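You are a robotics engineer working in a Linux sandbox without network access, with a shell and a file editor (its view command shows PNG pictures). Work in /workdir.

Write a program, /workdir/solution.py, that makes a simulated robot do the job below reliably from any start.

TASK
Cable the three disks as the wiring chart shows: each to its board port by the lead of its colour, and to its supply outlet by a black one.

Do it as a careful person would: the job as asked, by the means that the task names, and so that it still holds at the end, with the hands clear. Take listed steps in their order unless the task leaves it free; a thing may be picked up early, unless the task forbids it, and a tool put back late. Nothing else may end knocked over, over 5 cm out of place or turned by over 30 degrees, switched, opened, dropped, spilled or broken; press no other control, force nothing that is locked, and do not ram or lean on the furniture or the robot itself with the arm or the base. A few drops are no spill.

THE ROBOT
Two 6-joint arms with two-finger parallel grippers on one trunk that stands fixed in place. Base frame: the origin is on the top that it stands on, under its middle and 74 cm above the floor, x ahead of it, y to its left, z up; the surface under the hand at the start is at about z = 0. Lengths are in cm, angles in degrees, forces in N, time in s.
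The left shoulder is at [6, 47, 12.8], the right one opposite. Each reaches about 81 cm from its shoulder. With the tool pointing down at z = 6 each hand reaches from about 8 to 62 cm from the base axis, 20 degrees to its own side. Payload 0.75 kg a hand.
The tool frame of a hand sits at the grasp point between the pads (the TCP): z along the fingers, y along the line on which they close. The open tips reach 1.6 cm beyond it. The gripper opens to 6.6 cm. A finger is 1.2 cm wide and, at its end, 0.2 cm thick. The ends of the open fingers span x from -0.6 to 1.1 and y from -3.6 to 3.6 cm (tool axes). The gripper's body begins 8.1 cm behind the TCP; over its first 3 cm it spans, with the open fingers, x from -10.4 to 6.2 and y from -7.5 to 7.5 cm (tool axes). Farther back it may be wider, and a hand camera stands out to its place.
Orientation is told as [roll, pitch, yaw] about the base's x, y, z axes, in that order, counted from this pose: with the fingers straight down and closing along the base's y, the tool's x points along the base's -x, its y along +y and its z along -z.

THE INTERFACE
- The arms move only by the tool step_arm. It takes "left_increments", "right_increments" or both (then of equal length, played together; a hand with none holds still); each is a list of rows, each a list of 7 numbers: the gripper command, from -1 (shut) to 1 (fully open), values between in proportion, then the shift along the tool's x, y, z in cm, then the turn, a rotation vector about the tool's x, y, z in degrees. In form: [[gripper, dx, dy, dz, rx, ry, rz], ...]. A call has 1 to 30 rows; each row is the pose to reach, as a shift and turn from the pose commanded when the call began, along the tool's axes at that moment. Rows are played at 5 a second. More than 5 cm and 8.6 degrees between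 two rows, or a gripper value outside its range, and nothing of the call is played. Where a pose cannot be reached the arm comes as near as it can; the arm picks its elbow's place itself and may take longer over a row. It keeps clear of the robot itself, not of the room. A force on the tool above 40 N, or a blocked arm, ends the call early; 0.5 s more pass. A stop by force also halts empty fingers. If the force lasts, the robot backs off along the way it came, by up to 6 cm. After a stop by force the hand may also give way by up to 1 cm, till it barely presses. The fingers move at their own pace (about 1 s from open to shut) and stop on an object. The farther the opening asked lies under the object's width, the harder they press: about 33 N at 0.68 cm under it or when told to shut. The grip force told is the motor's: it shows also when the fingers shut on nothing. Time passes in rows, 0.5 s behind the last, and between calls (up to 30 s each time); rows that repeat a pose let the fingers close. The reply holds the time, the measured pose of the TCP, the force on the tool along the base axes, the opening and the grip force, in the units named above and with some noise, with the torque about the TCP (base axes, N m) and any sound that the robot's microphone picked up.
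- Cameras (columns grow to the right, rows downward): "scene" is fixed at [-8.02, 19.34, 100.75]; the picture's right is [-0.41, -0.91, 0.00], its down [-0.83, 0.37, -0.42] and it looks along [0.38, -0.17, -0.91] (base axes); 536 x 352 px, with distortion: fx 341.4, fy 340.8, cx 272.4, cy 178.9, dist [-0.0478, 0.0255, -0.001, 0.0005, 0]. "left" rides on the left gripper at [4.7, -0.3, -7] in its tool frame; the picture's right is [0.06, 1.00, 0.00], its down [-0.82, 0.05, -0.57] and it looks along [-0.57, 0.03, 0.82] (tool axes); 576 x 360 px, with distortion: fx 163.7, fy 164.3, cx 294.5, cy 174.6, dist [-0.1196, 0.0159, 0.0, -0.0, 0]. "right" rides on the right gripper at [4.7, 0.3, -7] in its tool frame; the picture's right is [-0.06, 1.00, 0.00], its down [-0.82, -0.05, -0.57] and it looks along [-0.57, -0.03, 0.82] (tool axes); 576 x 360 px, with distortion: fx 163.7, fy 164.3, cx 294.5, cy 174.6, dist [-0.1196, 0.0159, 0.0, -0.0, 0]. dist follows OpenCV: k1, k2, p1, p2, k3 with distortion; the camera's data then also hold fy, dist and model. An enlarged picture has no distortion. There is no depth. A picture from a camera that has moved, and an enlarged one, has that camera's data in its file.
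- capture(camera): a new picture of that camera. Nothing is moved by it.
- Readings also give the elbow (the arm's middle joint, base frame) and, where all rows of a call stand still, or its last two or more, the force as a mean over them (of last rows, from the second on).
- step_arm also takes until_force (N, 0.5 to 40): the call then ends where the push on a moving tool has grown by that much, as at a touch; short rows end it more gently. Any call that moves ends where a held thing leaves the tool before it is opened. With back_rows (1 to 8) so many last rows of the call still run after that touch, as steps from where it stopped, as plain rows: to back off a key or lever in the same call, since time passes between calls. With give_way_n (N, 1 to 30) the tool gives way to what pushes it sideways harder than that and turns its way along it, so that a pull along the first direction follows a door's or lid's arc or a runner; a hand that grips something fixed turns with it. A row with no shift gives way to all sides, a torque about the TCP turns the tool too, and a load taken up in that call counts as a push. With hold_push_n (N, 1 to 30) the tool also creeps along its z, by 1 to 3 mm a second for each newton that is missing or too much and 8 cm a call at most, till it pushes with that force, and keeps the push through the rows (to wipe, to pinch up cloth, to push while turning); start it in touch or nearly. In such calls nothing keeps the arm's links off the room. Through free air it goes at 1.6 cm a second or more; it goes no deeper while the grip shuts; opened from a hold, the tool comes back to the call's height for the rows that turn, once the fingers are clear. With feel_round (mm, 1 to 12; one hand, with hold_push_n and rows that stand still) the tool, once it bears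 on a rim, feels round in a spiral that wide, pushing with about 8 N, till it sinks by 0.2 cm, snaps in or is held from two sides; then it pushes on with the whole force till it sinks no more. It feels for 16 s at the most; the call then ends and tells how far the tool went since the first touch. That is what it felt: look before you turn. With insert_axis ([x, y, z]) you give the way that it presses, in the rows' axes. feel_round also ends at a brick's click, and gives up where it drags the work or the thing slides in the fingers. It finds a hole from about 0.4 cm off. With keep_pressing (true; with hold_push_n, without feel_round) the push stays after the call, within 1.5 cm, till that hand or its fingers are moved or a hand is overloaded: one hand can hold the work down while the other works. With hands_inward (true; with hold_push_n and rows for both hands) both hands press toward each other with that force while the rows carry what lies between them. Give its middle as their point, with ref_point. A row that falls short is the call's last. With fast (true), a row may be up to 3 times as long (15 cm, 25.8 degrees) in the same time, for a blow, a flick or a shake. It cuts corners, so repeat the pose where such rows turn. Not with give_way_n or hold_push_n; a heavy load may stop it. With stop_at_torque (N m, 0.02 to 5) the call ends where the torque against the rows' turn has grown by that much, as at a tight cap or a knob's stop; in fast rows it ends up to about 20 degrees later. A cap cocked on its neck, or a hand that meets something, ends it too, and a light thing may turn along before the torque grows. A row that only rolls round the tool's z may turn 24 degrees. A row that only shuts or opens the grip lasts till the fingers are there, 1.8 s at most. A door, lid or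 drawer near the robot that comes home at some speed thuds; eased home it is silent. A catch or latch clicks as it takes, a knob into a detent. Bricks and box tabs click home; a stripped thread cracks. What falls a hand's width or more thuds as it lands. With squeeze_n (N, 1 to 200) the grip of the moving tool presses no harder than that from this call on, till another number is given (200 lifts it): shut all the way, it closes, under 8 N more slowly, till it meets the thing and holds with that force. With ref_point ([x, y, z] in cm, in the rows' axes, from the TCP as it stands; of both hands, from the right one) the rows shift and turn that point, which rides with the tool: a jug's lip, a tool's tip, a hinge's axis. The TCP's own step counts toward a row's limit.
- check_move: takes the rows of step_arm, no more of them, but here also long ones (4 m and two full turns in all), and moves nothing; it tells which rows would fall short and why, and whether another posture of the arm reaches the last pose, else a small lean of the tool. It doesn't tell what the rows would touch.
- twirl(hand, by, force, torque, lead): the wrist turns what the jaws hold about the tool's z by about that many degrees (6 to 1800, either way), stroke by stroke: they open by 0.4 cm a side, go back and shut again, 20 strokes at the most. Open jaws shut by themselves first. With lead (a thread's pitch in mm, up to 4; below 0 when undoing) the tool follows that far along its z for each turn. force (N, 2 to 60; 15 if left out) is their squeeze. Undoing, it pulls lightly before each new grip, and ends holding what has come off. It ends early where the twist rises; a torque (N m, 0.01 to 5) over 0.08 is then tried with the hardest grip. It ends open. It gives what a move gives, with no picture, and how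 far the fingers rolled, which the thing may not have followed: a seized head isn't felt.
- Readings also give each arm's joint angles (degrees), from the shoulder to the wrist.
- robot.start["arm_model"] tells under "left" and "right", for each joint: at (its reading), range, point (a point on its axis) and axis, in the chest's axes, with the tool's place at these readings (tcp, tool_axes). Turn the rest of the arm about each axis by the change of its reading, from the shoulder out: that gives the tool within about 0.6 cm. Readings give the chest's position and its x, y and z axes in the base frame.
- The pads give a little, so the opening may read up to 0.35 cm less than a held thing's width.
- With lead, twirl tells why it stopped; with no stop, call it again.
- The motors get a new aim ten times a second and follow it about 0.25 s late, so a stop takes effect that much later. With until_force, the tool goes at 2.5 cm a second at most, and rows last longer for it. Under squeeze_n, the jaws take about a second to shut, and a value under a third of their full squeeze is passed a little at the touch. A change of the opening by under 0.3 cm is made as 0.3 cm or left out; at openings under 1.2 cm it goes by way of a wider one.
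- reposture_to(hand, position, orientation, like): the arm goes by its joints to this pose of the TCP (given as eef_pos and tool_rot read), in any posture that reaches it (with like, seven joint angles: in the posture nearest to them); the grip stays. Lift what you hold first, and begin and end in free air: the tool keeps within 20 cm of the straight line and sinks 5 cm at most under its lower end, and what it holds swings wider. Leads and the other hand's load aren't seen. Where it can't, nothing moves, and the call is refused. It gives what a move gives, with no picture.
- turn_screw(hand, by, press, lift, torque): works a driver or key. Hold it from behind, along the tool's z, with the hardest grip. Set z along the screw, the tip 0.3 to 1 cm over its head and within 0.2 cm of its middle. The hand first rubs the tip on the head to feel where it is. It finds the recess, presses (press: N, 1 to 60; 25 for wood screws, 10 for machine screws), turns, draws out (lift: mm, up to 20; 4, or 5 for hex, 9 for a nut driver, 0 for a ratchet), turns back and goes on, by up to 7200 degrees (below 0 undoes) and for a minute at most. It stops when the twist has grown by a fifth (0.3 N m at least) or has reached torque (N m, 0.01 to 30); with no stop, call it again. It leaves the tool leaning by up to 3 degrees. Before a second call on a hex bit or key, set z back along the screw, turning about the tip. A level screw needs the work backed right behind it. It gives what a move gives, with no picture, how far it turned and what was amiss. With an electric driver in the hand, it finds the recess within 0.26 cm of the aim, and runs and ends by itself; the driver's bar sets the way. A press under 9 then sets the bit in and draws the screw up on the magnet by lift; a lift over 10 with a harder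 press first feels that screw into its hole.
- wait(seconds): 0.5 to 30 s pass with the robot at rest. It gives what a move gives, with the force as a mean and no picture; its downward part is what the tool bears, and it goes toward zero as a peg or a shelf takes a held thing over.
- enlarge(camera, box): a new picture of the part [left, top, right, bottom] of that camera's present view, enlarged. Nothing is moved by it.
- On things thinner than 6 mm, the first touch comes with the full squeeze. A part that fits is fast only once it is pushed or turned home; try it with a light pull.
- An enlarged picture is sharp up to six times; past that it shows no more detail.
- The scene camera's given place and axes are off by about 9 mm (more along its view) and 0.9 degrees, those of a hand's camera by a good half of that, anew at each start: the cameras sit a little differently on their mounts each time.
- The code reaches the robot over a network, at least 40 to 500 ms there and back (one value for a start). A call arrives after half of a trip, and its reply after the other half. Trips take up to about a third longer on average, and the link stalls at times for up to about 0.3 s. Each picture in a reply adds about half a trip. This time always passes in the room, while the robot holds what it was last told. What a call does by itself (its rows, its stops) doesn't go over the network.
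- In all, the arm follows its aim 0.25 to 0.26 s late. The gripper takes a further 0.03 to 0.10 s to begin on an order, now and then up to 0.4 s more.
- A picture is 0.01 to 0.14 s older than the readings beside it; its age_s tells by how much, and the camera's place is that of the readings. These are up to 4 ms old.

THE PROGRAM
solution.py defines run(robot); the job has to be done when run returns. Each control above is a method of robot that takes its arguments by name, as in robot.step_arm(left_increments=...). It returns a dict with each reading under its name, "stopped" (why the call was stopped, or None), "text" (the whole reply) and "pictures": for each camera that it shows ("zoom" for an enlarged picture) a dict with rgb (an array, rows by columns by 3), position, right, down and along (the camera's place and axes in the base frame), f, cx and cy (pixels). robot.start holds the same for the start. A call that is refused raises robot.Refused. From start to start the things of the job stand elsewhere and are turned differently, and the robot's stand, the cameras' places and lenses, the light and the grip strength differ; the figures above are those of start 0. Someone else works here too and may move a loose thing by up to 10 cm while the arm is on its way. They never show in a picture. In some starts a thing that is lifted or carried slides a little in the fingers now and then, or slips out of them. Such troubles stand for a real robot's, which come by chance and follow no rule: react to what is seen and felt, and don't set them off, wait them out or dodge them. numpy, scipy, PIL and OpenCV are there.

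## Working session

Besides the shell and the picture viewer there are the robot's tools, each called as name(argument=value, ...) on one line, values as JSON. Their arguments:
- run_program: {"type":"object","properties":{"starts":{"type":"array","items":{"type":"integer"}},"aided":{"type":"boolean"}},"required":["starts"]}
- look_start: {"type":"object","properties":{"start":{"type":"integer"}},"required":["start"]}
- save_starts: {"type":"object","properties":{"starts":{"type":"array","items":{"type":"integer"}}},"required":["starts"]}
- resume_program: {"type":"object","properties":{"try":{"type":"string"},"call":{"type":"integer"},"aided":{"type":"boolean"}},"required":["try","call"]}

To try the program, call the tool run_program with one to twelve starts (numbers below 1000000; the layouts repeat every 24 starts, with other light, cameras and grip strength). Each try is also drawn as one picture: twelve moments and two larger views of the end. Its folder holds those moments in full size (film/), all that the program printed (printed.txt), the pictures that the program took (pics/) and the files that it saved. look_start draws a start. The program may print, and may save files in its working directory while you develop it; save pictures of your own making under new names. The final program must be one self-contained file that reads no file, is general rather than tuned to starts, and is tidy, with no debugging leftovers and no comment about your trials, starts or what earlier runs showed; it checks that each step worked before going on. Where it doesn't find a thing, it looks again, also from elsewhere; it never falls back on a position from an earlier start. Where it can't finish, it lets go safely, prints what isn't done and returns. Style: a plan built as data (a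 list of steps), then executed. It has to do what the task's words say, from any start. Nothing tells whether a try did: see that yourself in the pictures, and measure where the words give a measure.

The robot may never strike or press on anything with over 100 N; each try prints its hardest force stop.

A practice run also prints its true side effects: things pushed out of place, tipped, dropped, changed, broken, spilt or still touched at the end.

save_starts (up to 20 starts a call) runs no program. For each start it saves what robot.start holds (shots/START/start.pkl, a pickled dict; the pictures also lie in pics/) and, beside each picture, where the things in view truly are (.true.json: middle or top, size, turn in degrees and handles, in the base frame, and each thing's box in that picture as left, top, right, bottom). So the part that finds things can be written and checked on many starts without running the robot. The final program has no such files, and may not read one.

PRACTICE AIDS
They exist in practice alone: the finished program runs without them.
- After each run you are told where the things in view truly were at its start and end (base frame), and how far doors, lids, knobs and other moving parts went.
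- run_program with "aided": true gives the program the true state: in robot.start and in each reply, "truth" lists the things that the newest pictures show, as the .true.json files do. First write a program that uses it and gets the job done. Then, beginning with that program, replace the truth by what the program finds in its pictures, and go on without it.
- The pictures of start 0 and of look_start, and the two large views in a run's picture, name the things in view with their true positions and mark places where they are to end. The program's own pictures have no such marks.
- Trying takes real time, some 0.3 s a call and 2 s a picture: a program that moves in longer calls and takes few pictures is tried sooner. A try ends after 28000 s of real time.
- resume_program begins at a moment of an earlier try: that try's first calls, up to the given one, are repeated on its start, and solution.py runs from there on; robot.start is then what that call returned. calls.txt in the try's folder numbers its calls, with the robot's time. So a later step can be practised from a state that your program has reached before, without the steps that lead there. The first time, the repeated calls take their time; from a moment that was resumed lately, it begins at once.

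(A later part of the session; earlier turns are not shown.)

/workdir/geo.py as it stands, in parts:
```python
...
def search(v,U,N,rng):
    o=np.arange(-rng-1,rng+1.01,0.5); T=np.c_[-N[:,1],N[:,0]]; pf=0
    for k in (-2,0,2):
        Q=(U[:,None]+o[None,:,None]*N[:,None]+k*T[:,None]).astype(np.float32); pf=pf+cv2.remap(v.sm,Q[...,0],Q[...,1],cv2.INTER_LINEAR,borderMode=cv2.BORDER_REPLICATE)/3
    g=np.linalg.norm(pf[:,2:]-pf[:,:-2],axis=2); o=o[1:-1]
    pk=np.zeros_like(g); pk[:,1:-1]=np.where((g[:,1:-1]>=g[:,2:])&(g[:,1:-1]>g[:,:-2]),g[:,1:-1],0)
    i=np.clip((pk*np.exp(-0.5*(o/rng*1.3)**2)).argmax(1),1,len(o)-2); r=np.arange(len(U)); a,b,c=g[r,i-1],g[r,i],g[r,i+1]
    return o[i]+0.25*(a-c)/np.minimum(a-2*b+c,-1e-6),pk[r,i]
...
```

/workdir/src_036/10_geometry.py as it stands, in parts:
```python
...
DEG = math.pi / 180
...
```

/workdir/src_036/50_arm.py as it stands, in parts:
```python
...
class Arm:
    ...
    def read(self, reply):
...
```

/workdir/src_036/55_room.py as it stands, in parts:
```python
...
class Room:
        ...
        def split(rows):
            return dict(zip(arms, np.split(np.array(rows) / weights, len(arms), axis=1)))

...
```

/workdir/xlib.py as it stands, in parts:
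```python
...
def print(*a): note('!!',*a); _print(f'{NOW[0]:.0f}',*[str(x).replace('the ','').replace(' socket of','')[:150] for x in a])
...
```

```bash
cd /workdir && sed -n 201,420p src/75_taking.py; cat src/80_plugging.py
```

```text
    withdraw(body, arm, opening)


def dangling(body, end):
    """Joint angles, best first, in which a hand points down over the table, high enough for its lead to hang."""
    room, arm, found = body.room, end.arm, []
    for x, y, turn in itertools.product((-17, -21, -25), (6, 12, 18, 24), (0, -30, 30)):
        point = np.array([apply(room.tray, (x, 0, 0))[0], -arm.chain.sign * y, CABLE + 8])
        for angles in arm.postures(pose(point, pointing(turn * DEG - outward(arm), 8 * DEG)))[:1]:
            margin = min(room.distances(point * (1, 1, 0.2), True) - 6, point[0] - TABLE_EDGE - 10, 2)
            found.append((margin + ease(angles) - np.abs(angles - arm.aim).sum() / 2, angles))
    return room.best_first(found)[:5]


def holding_up(end, point, azimuth):
    """Joint angles in which a hand holds its plug nose up, so that the other one hangs at a point and faces the azimuth."""
    for tilt in np.array([30, 5, -20, 50, -45]) * DEG:
        top = pose(point + UP * (CABLE + 1.1 + 4.5 * math.cos(tilt)) - heading(azimuth) * 8.8 * math.sin(tilt),
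                   pointing(azimuth, tilt - math.pi))
        for way in (top, top @ HALF_TURN):
            for angles in end.arm.postures(way @ inverse(end.place)):
                if end.unwound({end.arm: angles[None]}, point)[0] > 0:
                    return angles
    return None


def meeting_places(body, end):
    """Joint angles, best first, in which a hand lets the other end of its lead hang before the other
    hand, each with the pose that this plug should then have."""
    room, holder, taker, found = body.room, end.arm, body.other(end.arm), []
    for x, y, z, turn in itertools.product((-17, -21, -25), (0, 6, 12, 18, -8), (11, 17), (0, -20, 20, -40, 40)):
        point = np.array([apply(room.tray, (x, 0, 0))[0], holder.chain.sign * y, z])
        azimuth = outward(holder) + turn * DEG
        holds = holding_up(end, point, azimuth)
        takes = [taker.postures(upright(point, azimuth + k * DEG) @ GRIP) for k in (-25, 0, 25)]
        if holds is not None and all(takes):
            takes = np.array([postures[0] for postures in takes])
            margin = min(room.clearance({taker: takes}, True).min(), room.distances(point) - 4,
                         room.apart({holder: holds, taker: takes}).min() - 3)
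            backdrop = room.backdrop(point + UP - heading(azimuth) * 0.6, point) if end.colour == "black" else 9
            merit = ease(takes) + ease(holds) + min(margin, 4) + min(backdrop, 9) / 3
            found.append((merit - abs(turn) / 40 - abs(y - 6) / 30 - z / 15, (holds, upright(point, azimuth))))
    return room.best_first(found)


def dangle(body, lead, end, choices):
    """Take the hand with this end to one of choices, pairs of its joint angles and of the pose that the other end gets."""
    reached = body.travel(*({end.arm: angles} for angles, _ in choices[:5]))[end.arm]
    lead.other(end).become("hanging", None, next(place for angles, place in choices if angles is reached))
    note("meeting", middle_of(lead.other(end).place), yaw_of(lead.other(end).place) / DEG, reached / DEG)
    body.wait(2)


def hang(body, lead, end):
    """Hold one end up so that the other hangs still before the other hand."""
    rest(body, body.other(end.arm))
    if end.plug[2, 2] < -0.5:
        body.travel(*({end.arm: angles} for angles in dangling(body, end)))
    dangle(body, lead, end, meeting_places(body, end))


def find_hanging(body, end, arm):
    """Find a plug that hangs, from views with plain table behind it."""
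    room, middle, azimuth = body.room, middle_of(end.place), yaw_of(end.place) + math.pi
    views, pictures, best = [], [], (0.0, None)
    for turn, pitch in itertools.product(range(-80, 81, 20), (0, 12, 25, 38, 50)):
        hand = arm.watching(middle, azimuth + turn * DEG, pitch * DEG, 23)
        angles, eye = body.free_posture(arm, [hand], 0.0), (hand @ arm.mount)[:3, 3]
        if angles is not None:
            backdrop = room.backdrop(eye, middle) if end.colour == "black" else 9
            views.append((min(backdrop, 9) - abs(turn) / 20 - abs(pitch - 36) / 15, (angles, unit(eye - middle))))
    for angles, direction in room.best_first(views):
        if len(pictures) == 6 or best[0] > 0.4:
            break
        if all(direction @ unit(picture.camera[:3, 3] - middle) < math.cos(24 * DEG) for picture in pictures):
            half = 5 if len(pictures) < 3 else 8
            body.travel({arm: angles})
            pictures.append(body.look(arm, cube(middle, half)))
            space = grid(middle, [1.6 * half] * 3, half / 15)
            space = space[(space[:, 2] > 3) & (apply(inverse(room.tray), space)[:, 0] < -5)]
            for earlier in pictures[-3:-1]:
                found = hanging_plug([earlier, pictures[-1]], end.colour, end.kind, end.place, space)
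                note("hanging", found[0], middle_of(found[1]) - middle, found[1][:3, 2], wrap(yaw_of(found[1]) - azimuth, math.pi) / DEG)
                best = max(best, found, key=lambda fit: fit[0])
            pictures[-1].e.update(hung=best[1], guess=end.place, colour=end.colour, hkind=end.kind.name)
    if best[0] < 0.27:
        raise Trouble("the hanging plug is nowhere to be seen")
    return max(best[1], best[1] @ HALF_TURN, key=lambda place: access(body, arm, place) + place[:3, 0] @ end.place[:3, 0])


def access(body, arm, place):
    """How well a hand gets at a plug that hangs: above 0 where it does."""
    path = approach(arm, place @ GRIP)
    return -9 if path is None else min(body.room.clearance({arm: path}).min() - 1.5, ease(path) + 1.6)


def find_in_reach(body, lead, end, arm):
    """Hang a plug before a hand and find it; if it faces an awkward way, turn it."""
    upper = lead.other(end)
    hang(body, lead, upper)
    for _ in range(3):
        place, found = find_hanging(body, end, arm), []
        if access(body, arm, place) > 0:
            return place
        rest(body, arm)
        for turn, point in itertools.product(range(-75, 76, 15), grid(middle_of(end.place) + UP, (0, 5, 3), 5)):
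            about = pose(point, rot_z(turn * DEG)) @ pose(-middle_of(place))
            for angles in upper.arm.postures(about @ upper.arm.hand_at(upper.arm.aim))[:1]:
                merit = 3 * access(body, arm, about @ place) + ease(angles) - np.abs(angles - upper.arm.aim).sum() / 3
                found.append((merit, (angles, about @ place)))
        dangle(body, lead, upper, body.room.best_first(found))
    raise Trouble(f"the {arm.side} arm can't get at the hanging plug")


def turn_over(body, lead, end, arm):
    """Turn a plug from nose up to nose down, pointing at the other hand so that no cable winds round the fingers."""
    target, found = lead.other(end).anchor({})[0], []
    for pitch, turn, distance in itertools.product((50, 65, 35), (0, -20, 20, -40, 40), (12, 10)):
        hand = backed(pose(target, pointing(turn * DEG - outward(arm), pitch * DEG)), distance)
        for before in arm.postures(hand @ HALF_TURN)[:1]:
            for after in arm.postures(hand, before):
                margin = body.room.margins({arm: np.linspace(before, after, 9)}).min()
                found.append((min(margin, 1) - abs(turn) / 60 - np.abs(after).sum() / 9, (before, after)))
    if not found:
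        raise Trouble(f"the {arm.side} arm can't turn its plug over")
    for angles in body.room.best_first(found)[0]:
        body.travel({arm: angles})


def take(body, lead, end, arm):
    """Take a plug that hangs from the other hand by the whole lead."""
    place = find_in_reach(body, lead, end, arm)
    arm.opening = end.kind.width + 2.6
    place = close_in(body, arm, end, place, GRIP, at_rest)
    end.become("held", arm, squared(inverse(arm.hand) @ place))
    check_hold(body, end)


def handing_postures(body, lead, end, arm, grip):
    """Joint angles, best first, in which a hand offers its plug to the other one.

    The hand at the cable's side is above the plug, so that the cable doesn't get to lie on it."""
    room, giver, other, found = body.room, end.arm, lead.other(end), []
    roll = HALF_TURN if end.place[2, 0] + grip[0, 2] > 0 else np.eye(4)
    if other.state == "seated":
        places = itertools.product((-2, -6, -10), other.socket[1, 3] + np.arange(-12, 13, 6), (17, 22, 27))
    else:
        places = itertools.product((-17, -22), np.arange(-12, 13, 6) - room.tray[1, 3], (34, 39))
    for place, turn, tilt in itertools.product(places, range(-75, 76, 25), (-15, 10, 35, 60, 85)):
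        azimuth = turn * DEG + outward(giver if end.state == "pinched" else arm)
        plug = pose(apply(room.tray, place), lying(azimuth) @ rot_y(tilt * DEG)) @ roll
        gives, takes = giver.postures(plug @ inverse(end.place)), arm.postures(plug @ grip)
        if gives and takes and all(each.track([backed(each.hand_at(angles), 6)], angles) is not None
                                   for each, angles in ((giver, gives[0]), (arm, takes[0]))):
            goals = {giver: gives[0], arm: takes[0]}
            margin = min(room.clearance(goals)[0] - 2.5, room.clearance(goals, True)[0], lead.slack({giver: gives[0][None]})[0])
            backdrop = room.backdrop((plug @ grip @ arm.mount)[:3, 3], middle_of(plug))
            merit = ease(gives[0]) + ease(takes[0]) + 2 * min(margin, 2) + min(backdrop, 6) / 3
            found.append((merit - np.abs(gives[0] - giver.aim).sum() / 6, gives[0]))
    return room.best_first(found)


def second_grip(end, state):
    """The grip with which a hand takes a plug next to the fingers that have it."""
    backs = -apply(inverse(end.place), [(-0.55, 0, TIP), (0.55, 0, TIP)])[:, 2]
    if state == "pinched":
        return gripping(165 * DEG, 0.0, True, np.clip(backs.min() - 0.38, 0.5, 1.5))
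    return gripping(end.best_slant, back=np.clip(backs.max() + 0.7, 1.95, 2.5))


def hand_over(body, lead, end, arm, state):
    """Take a plug out of the other hand's fingers, which then let go."""
    giver = end.arm
    rest(body, arm)
    attempt(check_hold, body, end)
    if (end.place @ second_grip(end, state))[2, 2] > math.cos(102 * DEG):
        end.place = end.place @ HALF_TURN
    body.travel(*({giver: angles} for angles in handing_postures(body, lead, end, arm, second_grip(end, state))[:5]))
    check_hold(body, end)
    note("handing", middle_of(end.plug), end.plug[:3, 2], giver.aim / DEG)
    if (end.place @ second_grip(end, state))[2, 2] > 0:
        raise Trouble("the plug has swivelled in the fingers")
    arm.opening = end.kind.width + 1.6
    place = close_in(body, arm, end, end.plug, second_grip(end, state), in_other_hand)
    note("against giver", difference(end.plug, place) / U6, arm.width)
    if 0.12 < arm.width - end.kind.width < 0.5:  # shut on the other hand's fingertips
        body.grip(arm, end.kind.width + 1.6)
        body.nudge(arm, shifted(arm.hand, place[:3, 2] * (0.35 if state == "pinched" else -0.35)), speed=0.4)
        body.grip(arm, 0)
        note("again", difference(place @ second_grip(end, state), arm.hand) / U6, arm.width)
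    check_grip(arm, end.kind, state)
    end.become(state, arm, squared(inverse(arm.hand) @ place))
    withdraw(body, giver, end.kind.width + 1.6, 8)
    rest(body, giver)
    check_hold(body, end)


def let_go(body, lead, end, arm):
    """Let go of one end, so that it hangs from the other hand or from the other end's socket."""
    keeper, room, found = lead.other(end), body.room, []
    if keeper.arm:
        for (angles, place), height in itertools.product(meeting_places(body, keeper)[:12], (6, 10, 14)):
            for posture in arm.postures(raised(place, height) @ GRIP)[:1]:
                margin = room.margins({keeper.arm: angles[None], arm: posture[None]}).min()
                found.append((min(margin, 1) - height / 10 + ease(posture) + ease(angles), {keeper.arm: angles, arm: posture}))
        body.travel(*room.best_first(found)[:4])
    end.become("hanging" if keeper.arm else "loose")
    withdraw(body, arm, OPEN if keeper.arm else end.kind.width + 1.5)
    rest(body, arm)


# ---------------------------------------------------------------- plugging in

FORCES = (4, 13, 21, 28, 34, 40)  # newtons
# Where a nose is set down on a socket, try after try; y counts away from the socket next to it.
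SPOTS = ((0, 0), (-0.1, 0), (0, 0.9), (0.1, 0), (-0.35, 0.6), (0.35, 0.6), (0, -0.08), (-0.35, -0.3), (0, 0.08))
PLAY = np.array([0.35, 0.7, 0.4, 0.5, 0.6, 0.4]) * DEG  # a joint that has turned so far has taken up its friction
RIM = 0.56  # a plug on a socket's rim stands out by about this much


def way_in(room, arm, end, place):
    """Joint angles from above a socket down to where a plug at this place in the hand is home, or None."""
    hand = room.tray @ end.socket @ inverse(place)
    paths = (straight_to(arm, hand, raised(hand, height)) for height in (13, 9, 5.7))
    path = next((path for path in paths if path is not None), None)
    return path if path is not None and room.clearance({arm: path[-1]}, opening=3.0)[0] > 0.1 else None


def ways_in(body, end):
    """Choose the slant of the fingers for an end. Returns each arm's way to the socket with it, or None."""
    for end.best_slant in SLANT - np.arange(0, 29, 7) * DEG:
        paths = {arm: way_in(body.room, arm, end, inverse(gripping(end.best_slant))) for arm in body.arms}
        spare = (way_in(body.room, arm, end, inverse(gripping(end.best_slant + 5 * DEG))) for arm in body.arms)
        if any(path is not None for path in spare):
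            break
    return paths


def well_held(end):
    """Whether a plug sits in the fingers so that it can be pushed home."""
    tip = apply(inverse(end.place), (0, 0, TIP))
    return -1.1 < tip[0] < 0.6 and -LENGTH < tip[2] < -NOSE - 0.5 and 15 * DEG < end.slant < 78 * DEG


def waiting_postures(room, lead, end, arm, path):
    """Joint angles, best first, in which a hand keeps its end of a lead to the side while the other
    arm goes along path, so that the cable hangs short and ahead of that arm's hand."""
    waiter, anchor, found = end.arm, lead.other(end).anchor({arm: path[-1]})[0], []
    for x, y, z, turn, pitch in itertools.product((4, 1, -2), (12, 15, 18), (4, 8, 12, 15), (0, 35, 70),
                                                  (85, 60) if end.state == "pinched" else (50, 70)):
        point = anchor + room.tray[:3, :3] @ (x, -waiter.chain.sign * y, z)
        R = pointing(waiter.chain.sign * (90 - turn) * DEG, pitch * DEG)
        for angles in waiter.postures(pose(point - R @ apply(end.place, (0, 0, -LENGTH - STUB)), R))[:1]:
            paths = {arm: path[[0, -1]], waiter: np.array([angles] * 2)}
            margin = min(room.apart(paths).min() - 2.5, room.clearance({waiter: angles})[0] - 2, lead.slack(paths).min())
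            if margin > -1:
                merit = 3 * min(margin, 0.7) + min(room.clearance({waiter: angles}, True)[0], 1) / 1.5 + ease(angles)
                merit += min(x, 1) / 3 + math.hypot(y, z - 6) / 4
                found.append((merit - np.abs(angles - waiter.aim).sum() / 3, angles))
    return room.best_first(found)


def sight_socket(body, arm, end, plug, error=0.3):
    """The pose that a plug would have when home, as the hand's camera tells it."""
    tray = body.room.tray
    picture = body.look(arm, apply(tray @ end.socket, cube((-3, 0, 0), (3, 9, 4))))
    picture.cover(around(plug, (0.6, end.kind.width / 2 + 0.1, 1.6)))
    seen, share = fit_shape(TRAY, [(picture, picture.camera)], tray, np.array([error] * 3 + [0.6 * DEG] * 3), TRAY_REACHES)
    if share < 0.55:
        seen, share = max((seen, share), refit_tray(picture, tray, 0.5, DEG), key=lambda fit: fit[1])
    picture.e.update(tray=seen)
    note("socket", share, difference(tray @ end.socket, seen @ end.socket) / U6)
    if share < 0.35:
        raise Trouble(f"{end.name} can't be seen")
    return seen @ end.socket


def line_up(body, arm, end):
    """Look at a plug just over its socket, and at that. Returns the pose that it will have when home."""
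    body.nudge(arm, raised(body.room.tray @ end.socket, RIM + 1.3) @ inverse(end.place))
    check_hold(body, end)
    if not well_held(end):
        raise Trouble("the plug has slid in the fingers")
    return sight_socket(body, arm, end, end.plug)


def set_down(body, arm, end, socket):
    """Lower a plug's nose onto a socket.

    The joints come from the same side each time, so the hand misses alike, which is made up for."""
    def angles_for(plug):
        return reach(arm, inverse(arm.miss) @ plug @ inverse(end.place))

    over = raised(socket, RIM + 0.55)
    side = np.where(angles_for(over) - angles_for(socket) > -0.02 * DEG, PLAY, -PLAY)
    for _ in range(4):
        high, hand = angles_for(over), arm.hand_at(arm.aim)
        start = reach(arm, raised(hand, max(arm.hand_at(high)[2, 3] - hand[2, 3], 0)))
        body.play({arm: [start] + [high + side * k for k in (1, 1, 0.6, 0.25, 0)]}, hold=1)
        arm.miss = arm.hand @ inverse(arm.hand_at(arm.aim))
        note("err", difference(over, end.plug) / U6)
        if np.linalg.norm(difference(over, end.plug)[:2]) < 0.04:
            break
    body.play({arm: np.linspace(arm.aim, angles_for(raised(socket, RIM - 0.25)), 4)[1:]})


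def press(body, arm, end, force):
    """Push a plug down with a force, the hand keeping its place."""
    body.play({arm: [arm.aim]}, 3, arm.strain_for(end.place[:3, 3], -UP * force))


def slide_in(body, arm, end, socket):
    """Slide a nose along a socket's rim to the middle, which pushes aside a cable that lies there."""
    for most in (1.2, 0.25, 0.25, 0.2, 0.15, 0.15, 0.15):
        shift = np.clip(socket[:3, 3] - end.plug[:3, 3], -most, most) * (1, 1, 0)
        if np.linalg.norm(shift) < 0.12:
            return
        goal = reach(arm, shifted(arm.hand_at(arm.aim), shift))
        body.play({arm: np.linspace(arm.aim, goal, 3 + round(6 * most))[1:]}, 1, arm.strain)
        note("slide", difference(socket, end.plug) / U6, arm.force)


def push(body, arm, end, socket, spot):
    """Push a plug harder and harder, unless it stands on the socket's rim. Tells whether it has snapped home."""
    snaps, before = body.heard["snap"], -math.inf
    set_down(body, arm, end, socket @ pose(spot))
    for force in FORCES:
        stopped = not attempt(press, body, arm, end, force)
        note("push", force, difference(socket, end.plug) / U6, arm.force)
        x, y, depth = difference(socket, end.plug)[:3]
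        if stopped or body.heard["snap"] > snaps or depth < min(before, -RIM) + 0.04:
            break
        if force == FORCES[0] and math.hypot(x, y) > 0.25:
            slide_in(body, arm, end, socket)
        before = depth
    return body.heard["snap"] > snaps


def draw_out(body, arm, end, socket):
    """Pull a plug up, harder and harder, till it is clear of its socket."""
    out = -difference(socket, end.plug)[2]
    body.glide(arm, raised(arm.hand_at(arm.aim), max(RIM + 0.6 - out, 0.5)), speed=0.6)
    for force in (8, 16, 24, 31):
        note("pull", force, difference(socket, end.plug) / U6, arm.force)
        if -difference(socket, end.plug)[2] > RIM + 0.15:
            return
        press(body, arm, end, -force)
    if -difference(socket, end.plug)[2] < RIM + 0.15:
        raise Trouble(f"the plug doesn't come out of {end.name}")


def standing_out(body, arm, end, socket):
    """By how much a plug stands out of its socket, as the hand's camera sees it. Where that can't be
    measured, the less it shows there the more it is taken to stand out."""
    picture, kind = body.look(arm, around(socket, (0.6, 3.2, 3.2))), end.kind.sunk()
    place, share = refit_plug(picture, end.colour, kind, end.plug, HELD_SPREAD, 0.6)
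    picture.cover(around(place, (0.6, kind.width / 2 + 0.1, 1.5)))
    tray, seen = fit_shape(TRAY, [(picture, picture.camera)], socket @ inverse(end.socket),
                           np.array([0.3] * 3 + [0.3 * DEG] * 3), (14, *TRAY_REACHES))
    eye, shoulder = apply(inverse(tray @ end.socket), [picture.camera[:3, 3], apply(place, (kind.thickness / 2, 0, -NOSE))])
    shoulder += (eye - shoulder) * (kind.thickness / 2 - shoulder[0]) / (eye - shoulder)[0]
    picture.e.update(tray=tray, socket=end.socket, given=socket)
    note("stands out", share, seen, shoulder + (0, 0, NOSE), difference(end.plug, place) / U6, difference(socket, tray @ end.socket)[:3])
    return -shoulder[2] - NOSE if share > 0.5 and abs(shoulder[1]) < 0.2 else 0.9 - 0.8 * share


def insert(body, arm, end):
    """Try spot after spot on a socket till the plug snaps home. Returns its pose then."""
    for x, y in SPOTS:
        socket = line_up(body, arm, end)
        note("spot", (x, y))
        if push(body, arm, end, socket, (x, -y if end.kind is WIDE else y, 0)):
            attempt(press, body, arm, end, 1)
            return socket
        draw_out(body, arm, end, socket)
    raise Trouble(f"the plug doesn't go into {end.name}")


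def plug_in(body, lead, end, arm):
    """Put a plug into its socket and let go; the other hand follows if it has the other end."""
    room, other = body.room, lead.other(end)
    path = way_in(room, arm, end, end.place)
    if path is None:
        end.state = "lifted"
        raise Trouble(f"the {arm.side} arm can't reach {end.name}")
    if other.arm:
        for each in lead.ends:
            if each.state == "held" and each.plug[2, 2] > 0.3:
                turn_over(body, lead, each, each.arm)
        path = way_in(room, arm, end, end.place)
        body.travel(*({arm: path[0], other.arm: angles} for angles in waiting_postures(room, lead, other, arm, path)[:5]))
    else:
        body.travel({arm: path[0]})
    note("above", [(each.state, apply(inverse(room.tray), each.anchor({})[0])) for each in lead.ends])
    check_tray(body)
    end.become("seated", None, insert(body, arm, end))
    room.wiring += lead.arch() * lead.fitted
    withdraw(body, arm, end.kind.width + 0.6, *((4, 11) if end is lead.ends[0] else (8, 3)))
    rest(body, arm)


def unplug(body, lead, end, arm):
    """Pull a plug out of its socket again and lift it, so that the other end hangs from it.

    The hand comes down from above, so that the cable doesn't get to lie on it."""
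    room, grip = body.room, gripping(end.best_slant)
    rest(body, body.other(arm))
    arm.opening = end.kind.width + 1.0
    path = way_in(room, arm, end, inverse(backed(grip, 3)))
    if path is None:
        raise Trouble(f"the {arm.side} arm can't reach {end.name}")
    body.travel({arm: path[0]})
    check_tray(body)
    body.nudge(arm, backed(room.tray @ end.socket @ grip, 3))
    place = sight_socket(body, arm, end, end.place)
    for distance in (1.5, 0.5, 0):
        body.nudge(arm, backed(place @ grip, distance), speed=0.6)
    body.grip(arm, 0)
    check_grip(arm, end.kind, "held")
    end.become("held", arm, inverse(arm.hand) @ place)
    if not attempt(draw_out, body, arm, end, place) and body.heard["snap"] - body.heard["pop"] > len(body.seated()):
        end.become("seated", None, place)
        raise Trouble(f"the plug is still in {end.name}")
    lead.other(end).become("hanging")
    hand, back = raised(arm.hand_at(arm.aim), 8), -room.tray[:3, 0]
    carry(body, arm, ([hand, shifted(hand, UP * (height - hand[2, 3]) + back * shift)]
                      for height, shift in itertools.product((48, 40, 32, 24), (6, 12, 18))))
    check_hold(body, end)
```

```bash
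cd /workdir && cat src/90_plan.py src/95_job.py wd.py xlib.py
```

```text
# ---------------------------------------------------------------- the plan

Step = collections.namedtuple("Step", "action end arm details", defaults=((),))
# Ways to grip a plug on the table: the fingers' slant, and whether the camera is turned toward the cable.
TABLE_GRIPS = ((50, False), (58, False), (68, False), (46, False), (75, False), (90, False), (90, True), (112, True), (130, True))


def room_on_table(room, arm, path, opening):
    """By how much an open hand that goes along path keeps clear of the things on the table."""
    centres, radii = spheres(arm, path, opening)
    return (room.distances(centres, True) - radii).min() if (centres[..., 2] - radii).min() > -0.4 else -1.0


def ways_to_pick(body, lead):
    """The steps that pick up one of the plugs seen, each with its cost. A plug gripped askew turns on the table."""
    room = body.room
    for plug, arm, (slant, turned), skew in itertools.product(body.plugs, body.arms, TABLE_GRIPS, (0, 16, -16)):
        square = gripping(slant * DEG, plug.kind.thickness / 2 - 0.07 - 0.52 * abs(math.cos(slant * DEG)), turned, 2.2)
        grip = pose(PADS, rot((skew * DEG, 0, 0))) @ pose(-PADS) @ square
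        path = approach(arm, plug.place @ grip)
        if path is None or arm.track([raised(plug.place @ grip, 5)], path[-1]) is None:
            continue
        margin = room_on_table(room, arm, path, plug.kind.width + 1.4)
        cost = 5 + abs(slant - 50) / 40 + abs(skew) / 10 - ease(path) - min(margin, 3) / 2 - 3 * min(plug.score, 0.6)
        cost += 50 * np.clip(plug.crowding - 0.11, 0, 0.25)
        for end in lead.ends:
            if end.kind is plug.kind and margin > 0.5:
                usable = slant == 50 or (slant < 70 and way_in(room, arm, end, inverse(square)) is not None)
                yield room.vaguely(cost), Step(pick, end, arm, (plug, grip, "held" if usable else "lifted"))


def ways_to_drag(body, lead):
    """The steps, best first, that draw a lead into the open by one of the handles seen."""
    room, found = body.room, []
    for (point, azimuth, opening), arm, turn, pitch in itertools.product(body.handles, body.arms, (0, math.pi), (0, 30 * DEG)):
        hand = backed(pose((*point[:2], 0.6 * math.sin(pitch)), pointing(azimuth + turn, pitch)), TIP)
        path = approach(arm, hand)
        if path is None or room_on_table(room, arm, path, opening) < 0.5:
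            continue
        for shift in (12 * heading(k * 45 * DEG) for k in range(8)):
            goal = point + shift
            merit = min(room.distances(goal), goal[0] - TABLE_EDGE - 3, 42 - np.linalg.norm(goal - room.tray[:3, 3]), 14)
            found.append(((merit - min(room.distances(point), 8) / 2) / 2 - pitch, (path[-1], arm, hand, shift, opening)))
    for angles, arm, hand, shift, opening in room.best_first(found):
        way = arm.track([raised(hand, 3), raised(shifted(hand, shift), 3)], angles)
        if way is not None and room_on_table(room, arm, way, opening) > 0.5:
            yield Step(drag, lead.ends[0], arm, (hand, shift, opening))


def cheapest_steps(body, lead):
    """The cheapest list of steps that gets both ends of a lead from where they are into their sockets.

    There may be none."""
    paths = {(arm, end): path for end in lead.ends for arm, path in ways_in(body, end).items()}

    def moves(states):
        """Each step that can come next, with its cost and the new states of the ends that it changes."""
        free = [arm for arm in body.arms if all(arm is not holder for _, holder in states.values())]
        if all(state == "lying" for state, _ in states.values()):
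            for cost, step in ways_to_pick(body, lead):
                yield cost, step, {step.end: (step.details[2], step.arm), lead.other(step.end): ("hanging", None)}
        for end, (state, arm) in states.items():
            other = states[lead.other(end)][0]
            for taker in free:
                if state == "hanging":
                    yield 2, Step(take, end, taker), {end: ("held", taker)}
                if state == "pinched":
                    yield 2, Step(hand_over, end, taker, ("held",)), {end: ("held", taker)}
                if state == "held" or (state == "lifted" and end.arm is arm and abs(end.slant) < 95 * DEG):
                    yield 3, Step(hand_over, end, taker, ("pinched",)), {end: ("pinched", taker)}
                if state == "seated" and other == "loose" and paths[taker, end] is not None:
                    yield (2 - 3 * ease(paths[taker, end]), Step(unplug, end, taker),
                           {end: ("held", taker), lead.other(end): ("hanging", None)})
            if arm and other in ("held", "lifted", "pinched"):
                yield 3, Step(let_go, end, arm), {end: ("hanging", None)}
            if arm and other == "seated":
                yield 12, Step(let_go, end, arm), {end: ("loose", None)}
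            if state == "held" and other in ("held", "pinched", "seated") and paths[arm, end] is not None:
                cost = 1 - 3 * ease(paths[arm, end]) + 6 * (other != "seated" and end is lead.ends[1])
                yield cost, Step(plug_in, end, arm), {end: ("seated", None)}

    open_plans, visited = [(0.0, {end: (end.state, end.arm) for end in lead.ends}, [])], []
    while open_plans:
        open_plans.sort(key=lambda plan: -plan[0])
        total, states, steps = open_plans.pop()
        if all(state == "seated" for state, _ in states.values()):
            return steps
        if states not in visited:
            visited.append(states)
            open_plans += [(total + cost + 0.7 * lead.failures[step[:3]] ** 2, {**states, **changes}, steps + [step])
                           for cost, step, changes in moves(states)]
    return []


def plan_lead(body, lead):
    """The next steps for a lead. One that can't be picked off the table where it lies is drawn elsewhere."""
    steps = cheapest_steps(body, lead)
    if lead.lying and (not steps or lead.failures[pick] > 1):
        lead.failures[pick] = 0
        steps = list(itertools.islice(ways_to_drag(body, lead), 1)) or steps
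    if not steps:
        raise Trouble("there is no way to fit it")
    return steps


# ---------------------------------------------------------------- the job

TRIES, PATIENCE = 9, 3000  # tries at one lead in a round; seconds after which nothing is tried again
# Disks and kinds of lead, in the order in which standing cables are least in the hands' way.
ORDER = ((2, "data"), (3, "data"), (3, "power"), (2, "power"), (1, "power"), (1, "data"))


def free_hand(body, arm):
    """Open a hand that has nothing to hold, and take it out of the way."""
    if arm.opening < OPEN:
        attempt(withdraw, body, arm, max(arm.opening, arm.width + 1.0))
    attempt(rest, body, arm)


def take_stock(body, lead):
    """Find out what the hands still hold after a trouble. A plug that is felt but not seen is given up the third time."""
    body.wait(1)
    for end in lead.ends:
        if end.arm and not attempt(check_hold, body, end):
            lead.failures[end] += 1
            if lead.failures[end] > 2 or not attempt(check_grip, end.arm, end.kind, end.state):
                lead.failures[end] = 0
                end.become("hanging")
        elif end.state == "held" and not well_held(end):
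            end.state = "lifted"
    lead.settle()
    for arm in body.arms:
        if all(end.arm is not arm for end in lead.ends):
            free_hand(body, arm)


def put_down(body, lead):
    """Lay down whatever the hands hold of a lead; one that hangs free is laid out along the table."""
    for end in lead.ends:
        arm = end.arm
        if arm and lead.other(end).state != "hanging":
            attempt(let_go, body, lead, end, arm)
        elif arm and attempt(body.travel, *({arm: angles} for angles in dangling(body, end))):
            hand = arm.hand_at(arm.aim)
            sides = sorted(np.arange(-24, 25, 6), key=lambda y: abs(abs(y - hand[1, 3]) - 20))
            attempt(carry, body, arm, ([pose((hand[0, 3], y, z), hand[:3, :3])] for z in (6, 10, 15) for y in sides))
        if end.arm:
            end.become("hanging")
            free_hand(body, arm)
    lead.settle()


def fit_lead(body, key):
    """Get both ends of a lead into their sockets, planning anew after each trouble.

    Where one step fails again and again, the lead is laid down and begun afresh."""
    room, lead = body.room, body.leads[key]
    room.lead, room.wiring = lead, [box for other in body.leads.values() if other.fitted for box in other.arch()]
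    for room.doubt in range(TRIES):
        if lead.fitted or (body.time > PATIENCE and lead.failures):
            break
        step = Step(scan_table, None, None)
        try:
            if lead.lying:
                scan_table(body, lead.colour, (0, 0, 35, -35)[room.doubt % 4])
            for step in plan_lead(body, lead):
                note(step.action.__name__.upper(), step.arm.side, step.end.name, len(LOG), clock()); TAG[0] = step.action.__name__
                step.action(body, lead, step.end, step.arm, *step.details)
                snapshot(body)
        except Trouble as trouble:
            print(f"{lead.name}: {trouble}")
            snapshot(body, True)
            lead.failures.update([step[:3], step.action])
            take_stock(body, lead)
            if lead.failures[step[:3]] % 3 == 0 and all(end.state != "seated" for end in lead.ends):
                put_down(body, lead)
    put_down(body, lead)
    room.lead, room.doubt = None, 0


def inspect(body):
    """Look at each plug that was put in, to see that it is still home. One that isn't counts as loose again.

    For each plug that was heard to pop out unasked, one that looks doubtful does so too."""
    room, ends, doubts = body.room, body.seated(), collections.defaultdict(list)
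    if body.heard == body.inspected:
        return
    TAG[0] = "inspect"
    for arm in body.arms:
        rest(body, body.other(arm))
        own = sorted((end for end in ends if (end.socket[1, 3] > 0) == (arm is body.left)), key=lambda end: tuple(end.socket[:2, 3]))
        for turn, end in itertools.product((15, 40, -10, 60), own):
            if min(doubts[end], default=1) > 0.15 and watch(
                    body, arm, middle_of(end.place), yaw_of(room.tray) + arm.chain.sign * turn * DEG, 52 * DEG, 22):
                doubts[end].append(standing_out(body, arm, end, room.tray @ end.socket))
                note("INSPECT", end.name, len(LOG), doubts[end][-1])
    popped = len(ends) - body.heard["snap"] + body.heard["pop"]
    for rank, end in enumerate(sorted(ends, key=lambda end: -min(doubts[end], default=0))):
        if min(doubts[end], default=0) > (0.15 if rank < popped else 0.58):
            print(f"The plug has come out of {end.name}.")
            end.become("loose")
    for lead in body.leads.values():
        lead.settle()
    body.heard["pop"] = body.heard["snap"] - len(body.seated())
    body.inspected = body.heard.copy()


def survey(body):
    """Find the tray, correct the arms' models and read the chart."""
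    rest(body, *body.arms)
    locate_tray(body)
    for arm in (body.right, body.left):
        learn_arm(body, arm)
    check_tray(body)
    body.leads = leads_for(body.room, study_chart(body))


def clear_hands(body):
    for arm in body.arms:
        free_hand(body, arm)


ROUND = [*((fit_lead, key) for key in ORDER), (inspect,)]  # later rounds do only what is left to do
JOB = [(survey,), *ROUND, *ROUND, *ROUND, (clear_hands,)]


def run(robot):
    body = Body(robot)
    for action, *arguments in JOB:
        if not any(attempt(action, body, *arguments) for _ in range(3)) and not body.leads:
            print("No lead is fitted.")
            return
    for lead in body.leads.values():
        if not lead.fitted:
            print(f"Not done: {lead.name}.")


import threading,os,_thread,sys
def watchdog(limit):
    def bark():
        threading.Event().wait(limit); sys.stdout.write('WATCHDOG\n'); sys.stdout.flush(); _thread.interrupt_main()
        threading.Event().wait(60); os._exit(1)
    threading.Thread(target=bark,daemon=True).start()


import pickle,time,os
np.set_printoptions(precision=2,suppress=True,linewidth=200)
LOG=[]; TAG=['']; NOW=[0.0]; BODY=[None]; T0=time.time()
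U6=np.array([1,1,1,DEG,DEG,DEG])
def clock(): return f't={NOW[0]:.0f} real={time.time()-T0:.0f} cpu={time.process_time():.0f}'
_call=Body.call
def call(self,control,**a):
    BODY[0]=self; r=_call(self,control,**a); NOW[0]=r.get('t',NOW[0]); self.last=r; CALLS[0]+=1
    for l in r['text'].split('\n'):
        if l.startswith('heard'): (note if l=='heard: snap' else print)(l,TAG[0])
    if NOW[0]>CAP: raise Enough
    return r
class Enough(BaseException): pass
CAP=2100
Body.call=call
_look=Body.peer
def look(self,arm,*a,**k):
    p=_look(self,arm,*a,**k)
    LOG.append(dict(side=arm.side,reading=arm.reading,joints=arm.joints,width=arm.width,camera=p.camera,hand=arm.hand,t=NOW[0],
        data=dict(png=cv2.imencode('.png',np.asarray(p.rgb,np.uint8))[1],f=p.f,cx=p.centre[0],cy=p.centre[1]),covered=np.packbits(p.covered),tag=TAG[0],truth=self.last.get('truth')))
    p.e=LOG[-1]; return p
Body.peer=look
LAY=[None]
def dump(body,name='log.pkl'):
    pickle.dump(dict(log=LOG,tray=body.room.tray,chart=body.room.chart,layout=LAY[0],arms={a.side:dict(offsets=a.offsets,bend=a.bend,mount=a.mount,given=a.given_mount) for a in body.arms}),open(name,'wb'))
NOTES=open('notes.txt','w'); _print=print; CALLS=[0]
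def note(*a): _print(f'{NOW[0]:.0f}/{CALLS[0]}/{len(LOG)}',*[round(float(x),2) if isinstance(x,(float,np.floating)) else x for x in a],file=NOTES,flush=True)
def print(*a): note('!!',*a); _print(f'{NOW[0]:.0f}',*[str(x).replace('the ','').replace(' socket of','')[:150] for x in a])
def snapshot(body,trouble=False):
    lens=body.robot.start['pictures']['scene']; p=apply(inverse(camera_pose(lens)),apply(body.room.tray,(-4,0,10))); u,v=p[:2]/p[2]*lens['f']+(lens['cx'],lens['cy'])
    u,v=np.clip(u,140,396),np.clip(v,92,260)
    r=body.robot.enlarge(camera='scene',box=[u-140,v-92,u+140,v+92]); CALLS[0]+=1
    cv2.imwrite(f'snap_{NOW[0]:04.0f}_{TAG[0]}.jpg',np.asarray(r['pictures']['zoom']['rgb'],np.uint8)[...,::-1])
    note('TRUTH',' '.join(t['name'][:3]+':'+','.join(f'{x:.0f}' if k<2 else f'{x:.1f}' for k,x in enumerate(apply(inverse(body.room.tray),t['centre']))) for t in r.get('truth') or [] if 'plug' in t['name']))
_refit=refit_plug
def refit_plug(picture,colour,kind,guess,spread,error):
    r=_refit(picture,colour,kind,guess,spread,error); picture.e.update(kind=kind.name,sunk=len(kind.outlines)==1,guess=guess,place=r[0],share=r[1],colour=colour); return r
_scan=scan_table
def scan_table(body,*a):
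    TAG[0]='scan'; _scan(body,*a)
    note('SCAN',clock(),[(p.colour[:3]+p.kind.name[0],round(p.score,2),round(float(p.crowding),2),*middle_of(p.place)[:2].round().tolist()) for p in body.plugs])
    if LAY[0] is None:
        LAY[0]=(body.room.tray,body.room.chart,[]); note('TRAY',body.room.tray[:3,3],yaw_of(body.room.tray)/DEG)
    LAY[0][2].extend((p.score,p.colour,p.kind.name,p.place) for p in body.plugs)
_run=run
def run(robot):
    watchdog(4900)
    try: _run(robot)
    except (Enough,KeyboardInterrupt): print('ENOUGH')
    finally: print('END',clock(),dict(BODY[0].heard)); dump(BODY[0])
```

```bash
cd /workdir && cat nt.sh; ls runs | tail -15; for s in 5 12; do echo == $s; grep -n -B6 -A3 "force" runs/036_start$s/notes.txt | cut -c1-260 | head -60; done
```

```text
#!/bin/sh
# nt.sh DIR from to [pattern-to-drop]
awk -F/ -v a=$2 -v b=$3 '$1>=a && $1<=b' /workdir/runs/$1/notes.txt | grep -v -E "${4:-TRUTH|err |push }" | sed -E 's/ +/ /g; s/\[ /[/g; s/t=[0-9]+ real=[0-9]+ cpu=[0-9]+//; s/the //g' | cut -c1-${5:-150}
035_start3
035_start5
035_start9
036_start0
036_start1
036_start10
036_start12
036_start14
036_start16
036_start17
036_start2
036_start21
036_start3
036_start5
036_start9
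== 5
90-454/205/49 SCAN t=454 real=573 cpu=19 [('blat', 0.8, 0.0, 25.0, -31.0), ('blaw', 0.67, 0.0, 20.0, -30.0), ('blat', 0.75, 0.0, 37.0, -28.0), ('blaw', 0.83, 0.0, 33.0, -27.0), ('blat', 0.87, 0.01, 6.0, -22.0)]
91-454/205/49 PICK right supply outlet 3 49 t=454 real=573 cpu=20
92-458/207/50 close in 0.99 [ 0.    0.03  0.    1.49 -0.92  0.17]
93-461/209/51 close in 1.0 [-0.1   0.    0.   -0.14 -0.02 -1.33]
94-463/211/51 at grasp [ 0.03  0.05 -0.12  0.26 -0.06 -0.14] [ -0.7 -11.2  24.5]
95-464/212/51 ASTRAY [('l', array([ 12., -22., 105.,  -0.,  88.,  12.]), array([ 0., -0., -0., -0., -0.,  0.])), ('r', array([ 24., -11., 152.,  33.,  33.,  99.]), array([ 0., -1., -0., -0.,  2., -0.]))]
96:464/212/51 !! the black lead from the power socket of disk 3 to supply outlet 3: stopped in row 1 (right hand): the force on the tool passed its limit at 56 N (the readings are from after the stop); the commanded pose is now the measured one
97-464/213/51 TRUTH red:-24,18,0.3 red:-19,20,0.3 bla:-23,-11,0.3 yel:-1,8,3.3 yel:8,2,12.8 bla:-5,-23,0.3 bla:-1,-24,0.5 blu:8,-9,12.7 blu:-1,4,3.3 bla:7,-22,0.3
98-469/216/51 RESYNC left False [ 11. -20.  85.   0. 105.  12.] [-0. -1.  0.  0. -0.  0.]
99-476/220/51 RESYNC right False [ 19. -28. 144.  22.  59. 110.] [-0. -1.  0. -0. -1. -0.]
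== 12
229-992/433/98 TRUTH red:-0,30,0.3 red:2,31,0.3 bla:-12,-23,0.3 bla:-10,-24,0.5 yel:9,1,12.7 yel:0,8,3.3 bla:9,-12,12.7 bla:-2,-14,8.8 blu:9,-9,12.7 blu:0,3,3.3
230-1001/437/100 SCAN t=1001 real=1236 cpu=35 [('blat', 0.67, 0.25, 25.0, -31.0), ('blaw', 0.75, 0.3, 23.0, -31.0)]
231-1001/437/100 PICK right supply outlet 1 100 t=1001 real=1236 cpu=35
232-1005/439/101 close in 0.98 [-0.17  0.08 -0.06  0.87 -0.13  0.74]
233-1008/441/102 close in 0.95 [-0.09  0.   -0.07  0.09 -0.32 -0.48]
234-1011/443/102 ASTRAY [('l', array([ 12., -22., 105.,   0.,  88.,  12.]), array([ 0.,  0., -0.,  0.,  0.,  0.])), ('r', array([ 19.,  -9., 151.,  37.,  36.,  85.]), array([-2., -2., -1., -1.,  2., -1.]))]
235:1011/443/102 !! the black lead from the power socket of disk 1 to supply outlet 1: stopped in row 3 (right hand): the force on the tool passed its limit at 44 N (the readings are from after the stop); the commanded pose is now the measured one
236-1011/444/102 TRUTH red:-0,30,0.3 red:2,31,0.3 bla:-12,-23,0.5 bla:-10,-24,0.5 yel:9,1,12.7 yel:0,8,3.3 bla:9,-12,12.7 bla:-2,-14,8.8 blu:9,-9,12.7 blu:0,3,3.3
237-1017/447/102 RESYNC left False [ 12. -19.  84.  -0. 106.  12.] [-0. -1. -1.  0.  1. -0.]
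238-1024/451/102 RESYNC right False [ 11. -27. 142.  25.  61.  93.] [ 0. -1.  0. -0. -0.  1.]
239-1045/459/105 SCAN t=1045 real=1267 cpu=36 [('blat', 0.7, 0.23, 25.0, -32.0), ('blaw', 0.69, 0.35, 23.0, -31.0)]
240-1045/459/105 PICK right supply outlet 1 105 t=1045 real=1267 cpu=36
241-1050/461/106 close in 0.97 [-0.23  0.1   0.02  0.83  0.46 -0.32]
242-1052/463/107 close in 0.96 [-0.09 -0.    0.01 -0.06 -0.82 -0.51]
243-1055/465/108 close in 0.95 [-0.15 -0.05 -0.1   0.33 -0.14  0.46]
244-1058/467/108 ASTRAY [('l', array([ 12., -22., 105.,   0.,  88.,  12.]), array([-0.,  0., -0.,  0.,  0.,  0.])), ('r', array([ 18.,  -9., 151.,  36.,  36.,  85.]), array([-0., -2., -0., -1.,  1., -0.]))]
245:1058/467/108 !! the black lead from the power socket of disk 1 to supply outlet 1: stopped in row 4 (right hand): the force on the tool passed its limit at 45 N (the readings are from after the stop); the commanded pose is now the measured one
246-1058/468/108 TRUTH red:-0,30,0.3 red:2,31,0.3 bla:-12,-23,0.3 bla:-10,-24,0.5 yel:9,1,12.7 yel:0,8,3.3 bla:9,-12,12.7 bla:-2,-14,8.8 blu:9,-9,12.7 blu:0,3,3.3
247-1064/471/108 RESYNC left False [ 12. -18.  84.  -0. 105.  12.] [ 0. -1. -0.  0.  0.  0.]
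248-1071/475/108 RESYNC right False [ 12. -27. 143.  25.  60.  94.] [ 0. -1. -0. -0.  0.  1.]
```

```bash
cd /workdir && export OMP_NUM_THREADS=1 && cat > t46.py <<'E'
import pickle,glob,re,numpy as np
exec(''.join(open(f).read() for f in sorted(glob.glob('src/[0-9][0-9]_*.py'))))
np.set_printoptions(precision=1,suppress=True,linewidth=200)
rows=[]
for d in sorted(glob.glob('runs/03[346]_start*')):
    try: L=pickle.load(open(d+'/log.pkl','rb'))
    except Exception: continue
    lines=open(d+'/notes.txt').read().split('\n'); mode=None
    for l in lines:
        if ' PICK ' in l: mode='pick'
        elif re.search(' (TAKE|HAND_OVER|DRAG|PLUG_IN) ',l): mode=None
        if mode and ('at grasp' in l or 'ASTRAY' in l):
            n=int(l.split()[0].split('/')[2]); e=L['log'][n-1]
            f=re.findall(r'\[([^\]]*)\]',l)
            rows.append((e['joints'][2]/DEG,d[5:],e['side'][0],e['joints']/DEG,' '.join(f[-1].split()) if 'grasp' in l else 'STOP',' '.join(f[0].split()[:3]) if 'grasp' in l else ''))
rows.sort(key=lambda r:-r[0])
for r in rows[:45]: print(*r[1:])
print(len(rows))
for r in rows[45::8]: print(*r[1:])
E
python3 t46.py
```

```text
034_start15 r [ 26.4  -9.1 155.5  71.8  32.1  60.9] -7.9 -10.4 6.3 0.04 0.03 -0.07
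034_start19 r [ 80.  -17.1 154.4 154.8 -17.9  41.6] -1.7 -9. 3. 0.22 -0.06 0.07
034_start18 r [ 87.3 -19.  153.6 154.3 -29.5  72.3] -2.2 -5.9 3. 0.08 -0.1 -0.06
034_start15 l [ 20.3  -6.4 153.5  56.5  49.1  43.6] -1.5 9. 13.3 -0.04 0.08 -0.07
036_start5 r [125.6 -10.3 152.8 128.6 -43.9 123.9] -7.9 -4.3 15.7 -0. 0.01 -0.1
034_start8 r [  2.8  -5.  152.6  52.5  54.4  37.2] 1.8 -8.2 11.8 -0.05 0.09 -0.06
034_start20 r [  91.   -14.4  151.3  -15.8   24.6 -149. ] -1.2 -5.9 3.4 0.12 -0.01 0.01
036_start21 r [  9.3  -4.2 151.2  60.1  45.7  48. ] -9.2 -12.1 19.6 0. -0.04 -0.14
034_start23 l [ 30.6  -4.5 151.   60.1  45.4  49.7] -5.7 16.6 15.9 -0.07 0.01 -0.18
036_start21 l [ 29.2  -4.2 150.9  76.3  37.4  54.5] -3.8 5.4 6.6 -0.04 0.08 -0.08
036_start5 r [ 22.2 -15.3 150.8  30.3  39.9  99.5] 2.9 -1.4 7.6 0.07 0.04 0.03
036_start5 r [ 22.  -15.6 150.7  29.5  39.2 101.9] -0.7 -11.2 24.5 0.03 0.05 -0.12
036_start5 r [ 22.  -15.6 150.7  29.5  39.2 101.9] STOP 
036_start9 l [  83.3  -15.1  150.5  -11.1   21.  -163. ] -4.5 20.4 13.4 -0.19 0.03 -0.13
034_start18 r [  3.7  -4.1 150.3  82.6  34.9  59.2] -2.8 -9.9 12.1 -0.04 0.17 -0.18
036_start5 l [ 35.4  -4.1 150.1  67.7  37.7  54.2] -3.9 8.3 7.5 -0.03 -0. -0.04
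036_start12 r [ 17.6 -14.1 150.   33.2  39.2  87.4] STOP 
036_start1 l [ 28.6  -3.  149.9  69.8  36.5  49.2] -7.7 9.3 7.3 0.07 0.01 -0.07
036_start14 r [ 78.1 -13.4 149.8 154.5 -22.4  45.3] -3.4 -8.4 3.2 0.03 0.08 -0.03
034_start20 l [ 37.8  -8.6 149.7  55.4  29.4  77.4] -6.9 15.4 13.8 -0.08 0.05 -0.05
034_start6 r [ 25.5  -3.9 149.7  61.8  49.   43.1] 3.7 -2.4 8.8 -0.02 0.02 0.
036_start0 r [ 52.5  -8.5 149.6  59.8  24.3  87.7] -4.1 -10. 3.5 0.09 0.01 -0.01
036_start10 r [  3.4   0.9 149.6  73.3  47.9  45.7] -8.6 -10.3 15.7 0.11 0.02 -0.17
036_start12 r [ 16.  -13.9 149.5  32.8  41.7  87.2] STOP 
036_start9 r [ 21.9  -3.4 149.5  73.   29.7  61. ] -9.7 -9.3 10.8 0.16 0.13 -0.05
034_start11 r [ 18.6  -2.2 149.   58.6  46.3  50.2] 3.7 -12.4 21. -0.02 -0.01 -0.24
034_start11 r [ 18.6  -2.2 149.   58.6  46.3  50.2] STOP 
036_start17 r [ 14.4  -3.8 148.9  48.4  57.1  43.7] 1.1 -6.3 12.3 0.02 0.03 -0.05
034_start18 l [ 62.1  -1.6 148.3  91.9  21.6  58.7] -2.5 7.6 3.2 -0.03 0.05 -0.06
034_start20 r [ 10.7   2.3 148.2  76.3  47.3  39.5] -14.1 -18.5 20.1 -0.03 -0.06 -0.38
036_start17 l [ 47.7  -1.8 148.2  75.4  32.6  54.6] -3.3 7. 3.5 0.08 -0.1 -0.07
034_start22 l [ 35.3  -2.  147.9  62.1  46.8  45.6] 3.5 -0.9 6. 0.02 -0.06 -0.05
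034_start23 r [ 53.   -2.3 147.9  76.   31.1  60.1] -1.2 -16.1 11.3 0.15 0.15 -0.17
036_start10 r [ 61.4 -14.  147.8  21.   33.1 142. ] 1.3 -3.8 12.5 -0.03 0.02 0.
034_start11 r [ 25.1  -5.8 147.1  47.4  42.   65.8] 4.6 -5.7 12.1 0.04 0.02 -0.09
036_start1 r [  9.1  -1.7 147.1  46.4  57.2  36.9] 0.6 -9.8 11.6 -0. 0.01 -0.07
034_start22 r [ 30.7 -12.4 146.9  14.7  37.1 128. ] 2.1 -0.7 6.4 0.06 0.03 -0.1
034_start4 r [ 47.4  -0.5 146.3  74.7  32.3  53.9] -3.5 -10.8 6.3 -0.03 -0.12 -0.07
036_start2 l [ 75.5 -10.2 146.2 164.3 -22.3  25.1] -4. 16.9 12.6 -0.13 0.02 -0.15
036_start14 l [ 27.7  -0.3 145.9  66.1  37.1  61.1] -6.6 5.7 3.9 0.05 -0.09 -0.05
036_start14 l [ 97.2  -9.1 145.1 161.5 -21.8  27.3] 0.1 -0.4 6.5 -0.04 0.08 -0.08
036_start2 r [  7.1  -0.1 144.9  44.2  60.5  39.4] 4.8 -9.7 19. -0.01 -0.27 -0.03
034_start7 r [  0.4   1.  144.6  49.   59.6  41.8] 1.5 -3.2 8.8 0.07 0.09 -0.08
034_start19 l [ 65.5   1.1 144.2  88.8  21.1  60.7] -2.4 10.2 5.4 0.14 -0.02 -0.03
034_start4 l [ 13.3   1.2 143.6  68.2  38.7  56.4] -9.2 5.5 5.6 0.03 0.01 0.04
151
034_start15 l [ 17.6   0.4 143.5  73.3  29.8  62.1] -7.8 5.5 4.8 -0.03 -0.01 -0.02
036_start3 l [ 52.8  -5.6 140.8  24.9  26.5 137.3] -2.5 11.2 8.4 -0.02 0.02 -0.05
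034_start4 l [ 58.5   5.1 139.8  84.8  24.3  61.5] -1.4 7. 3.1 0.2 -0.06 -0.05
034_start7 l [  77.6   -1.6  136.1   -4.6   24.2 -169.5] -2.4 11.4 6.8 0.02 0.01 0.01
036_start1 r [  6.6   7.8 133.4  56.   48.6  52.5] -9.5 -6.6 11.7 -0.04 -0.03 -0.23
034_start13 r [  1.   10.2 130.4  51.5  53.6  50.3] -12. -12. 15.8 -0.09 -0.06 -0.4
036_start0 l [  83.6    5.   127.5   -3.3   24.5 -166.1] -1.5 9.3 3.3 -0.06 0.01 0.12
034_start7 r [ -6.9  15.5 121.3  42.4  67.9  46.4] 3.3 -2.1 6.8 0.07 0.06 -0.07
034_start20 l [ 15.3  17.1 118.6  47.8  58.2  51.4] 1.9 0.9 5.4 0.04 0.01 0.04
036_start17 r [ -0.2  22.6 111.6  56.9  54.   63.6] -11.4 -1.1 4.9 0.03 0.11 0.02
036_start2 l [ 17.8  24.3 106.3  47.7  59.1  62.5] 3.9 0.8 6.4 0.02 0.03 -0.05
034_start13 l [20.1 28.5 98.  46.5 62.7 65.9] -3.6 5.7 5.6 -0.12 -0.06 -0.13
036_start10 l [ 25.2  35.4  86.5  46.7  40.8 103.9] -10.8 6.6 3.6 0. -0.07 -0.01
036_start3 l [  84.2   51.6   47.3   -0.6   60.1 -169.4] -2.8 21.7 1.8 -0.06 0.06 -0.09
```

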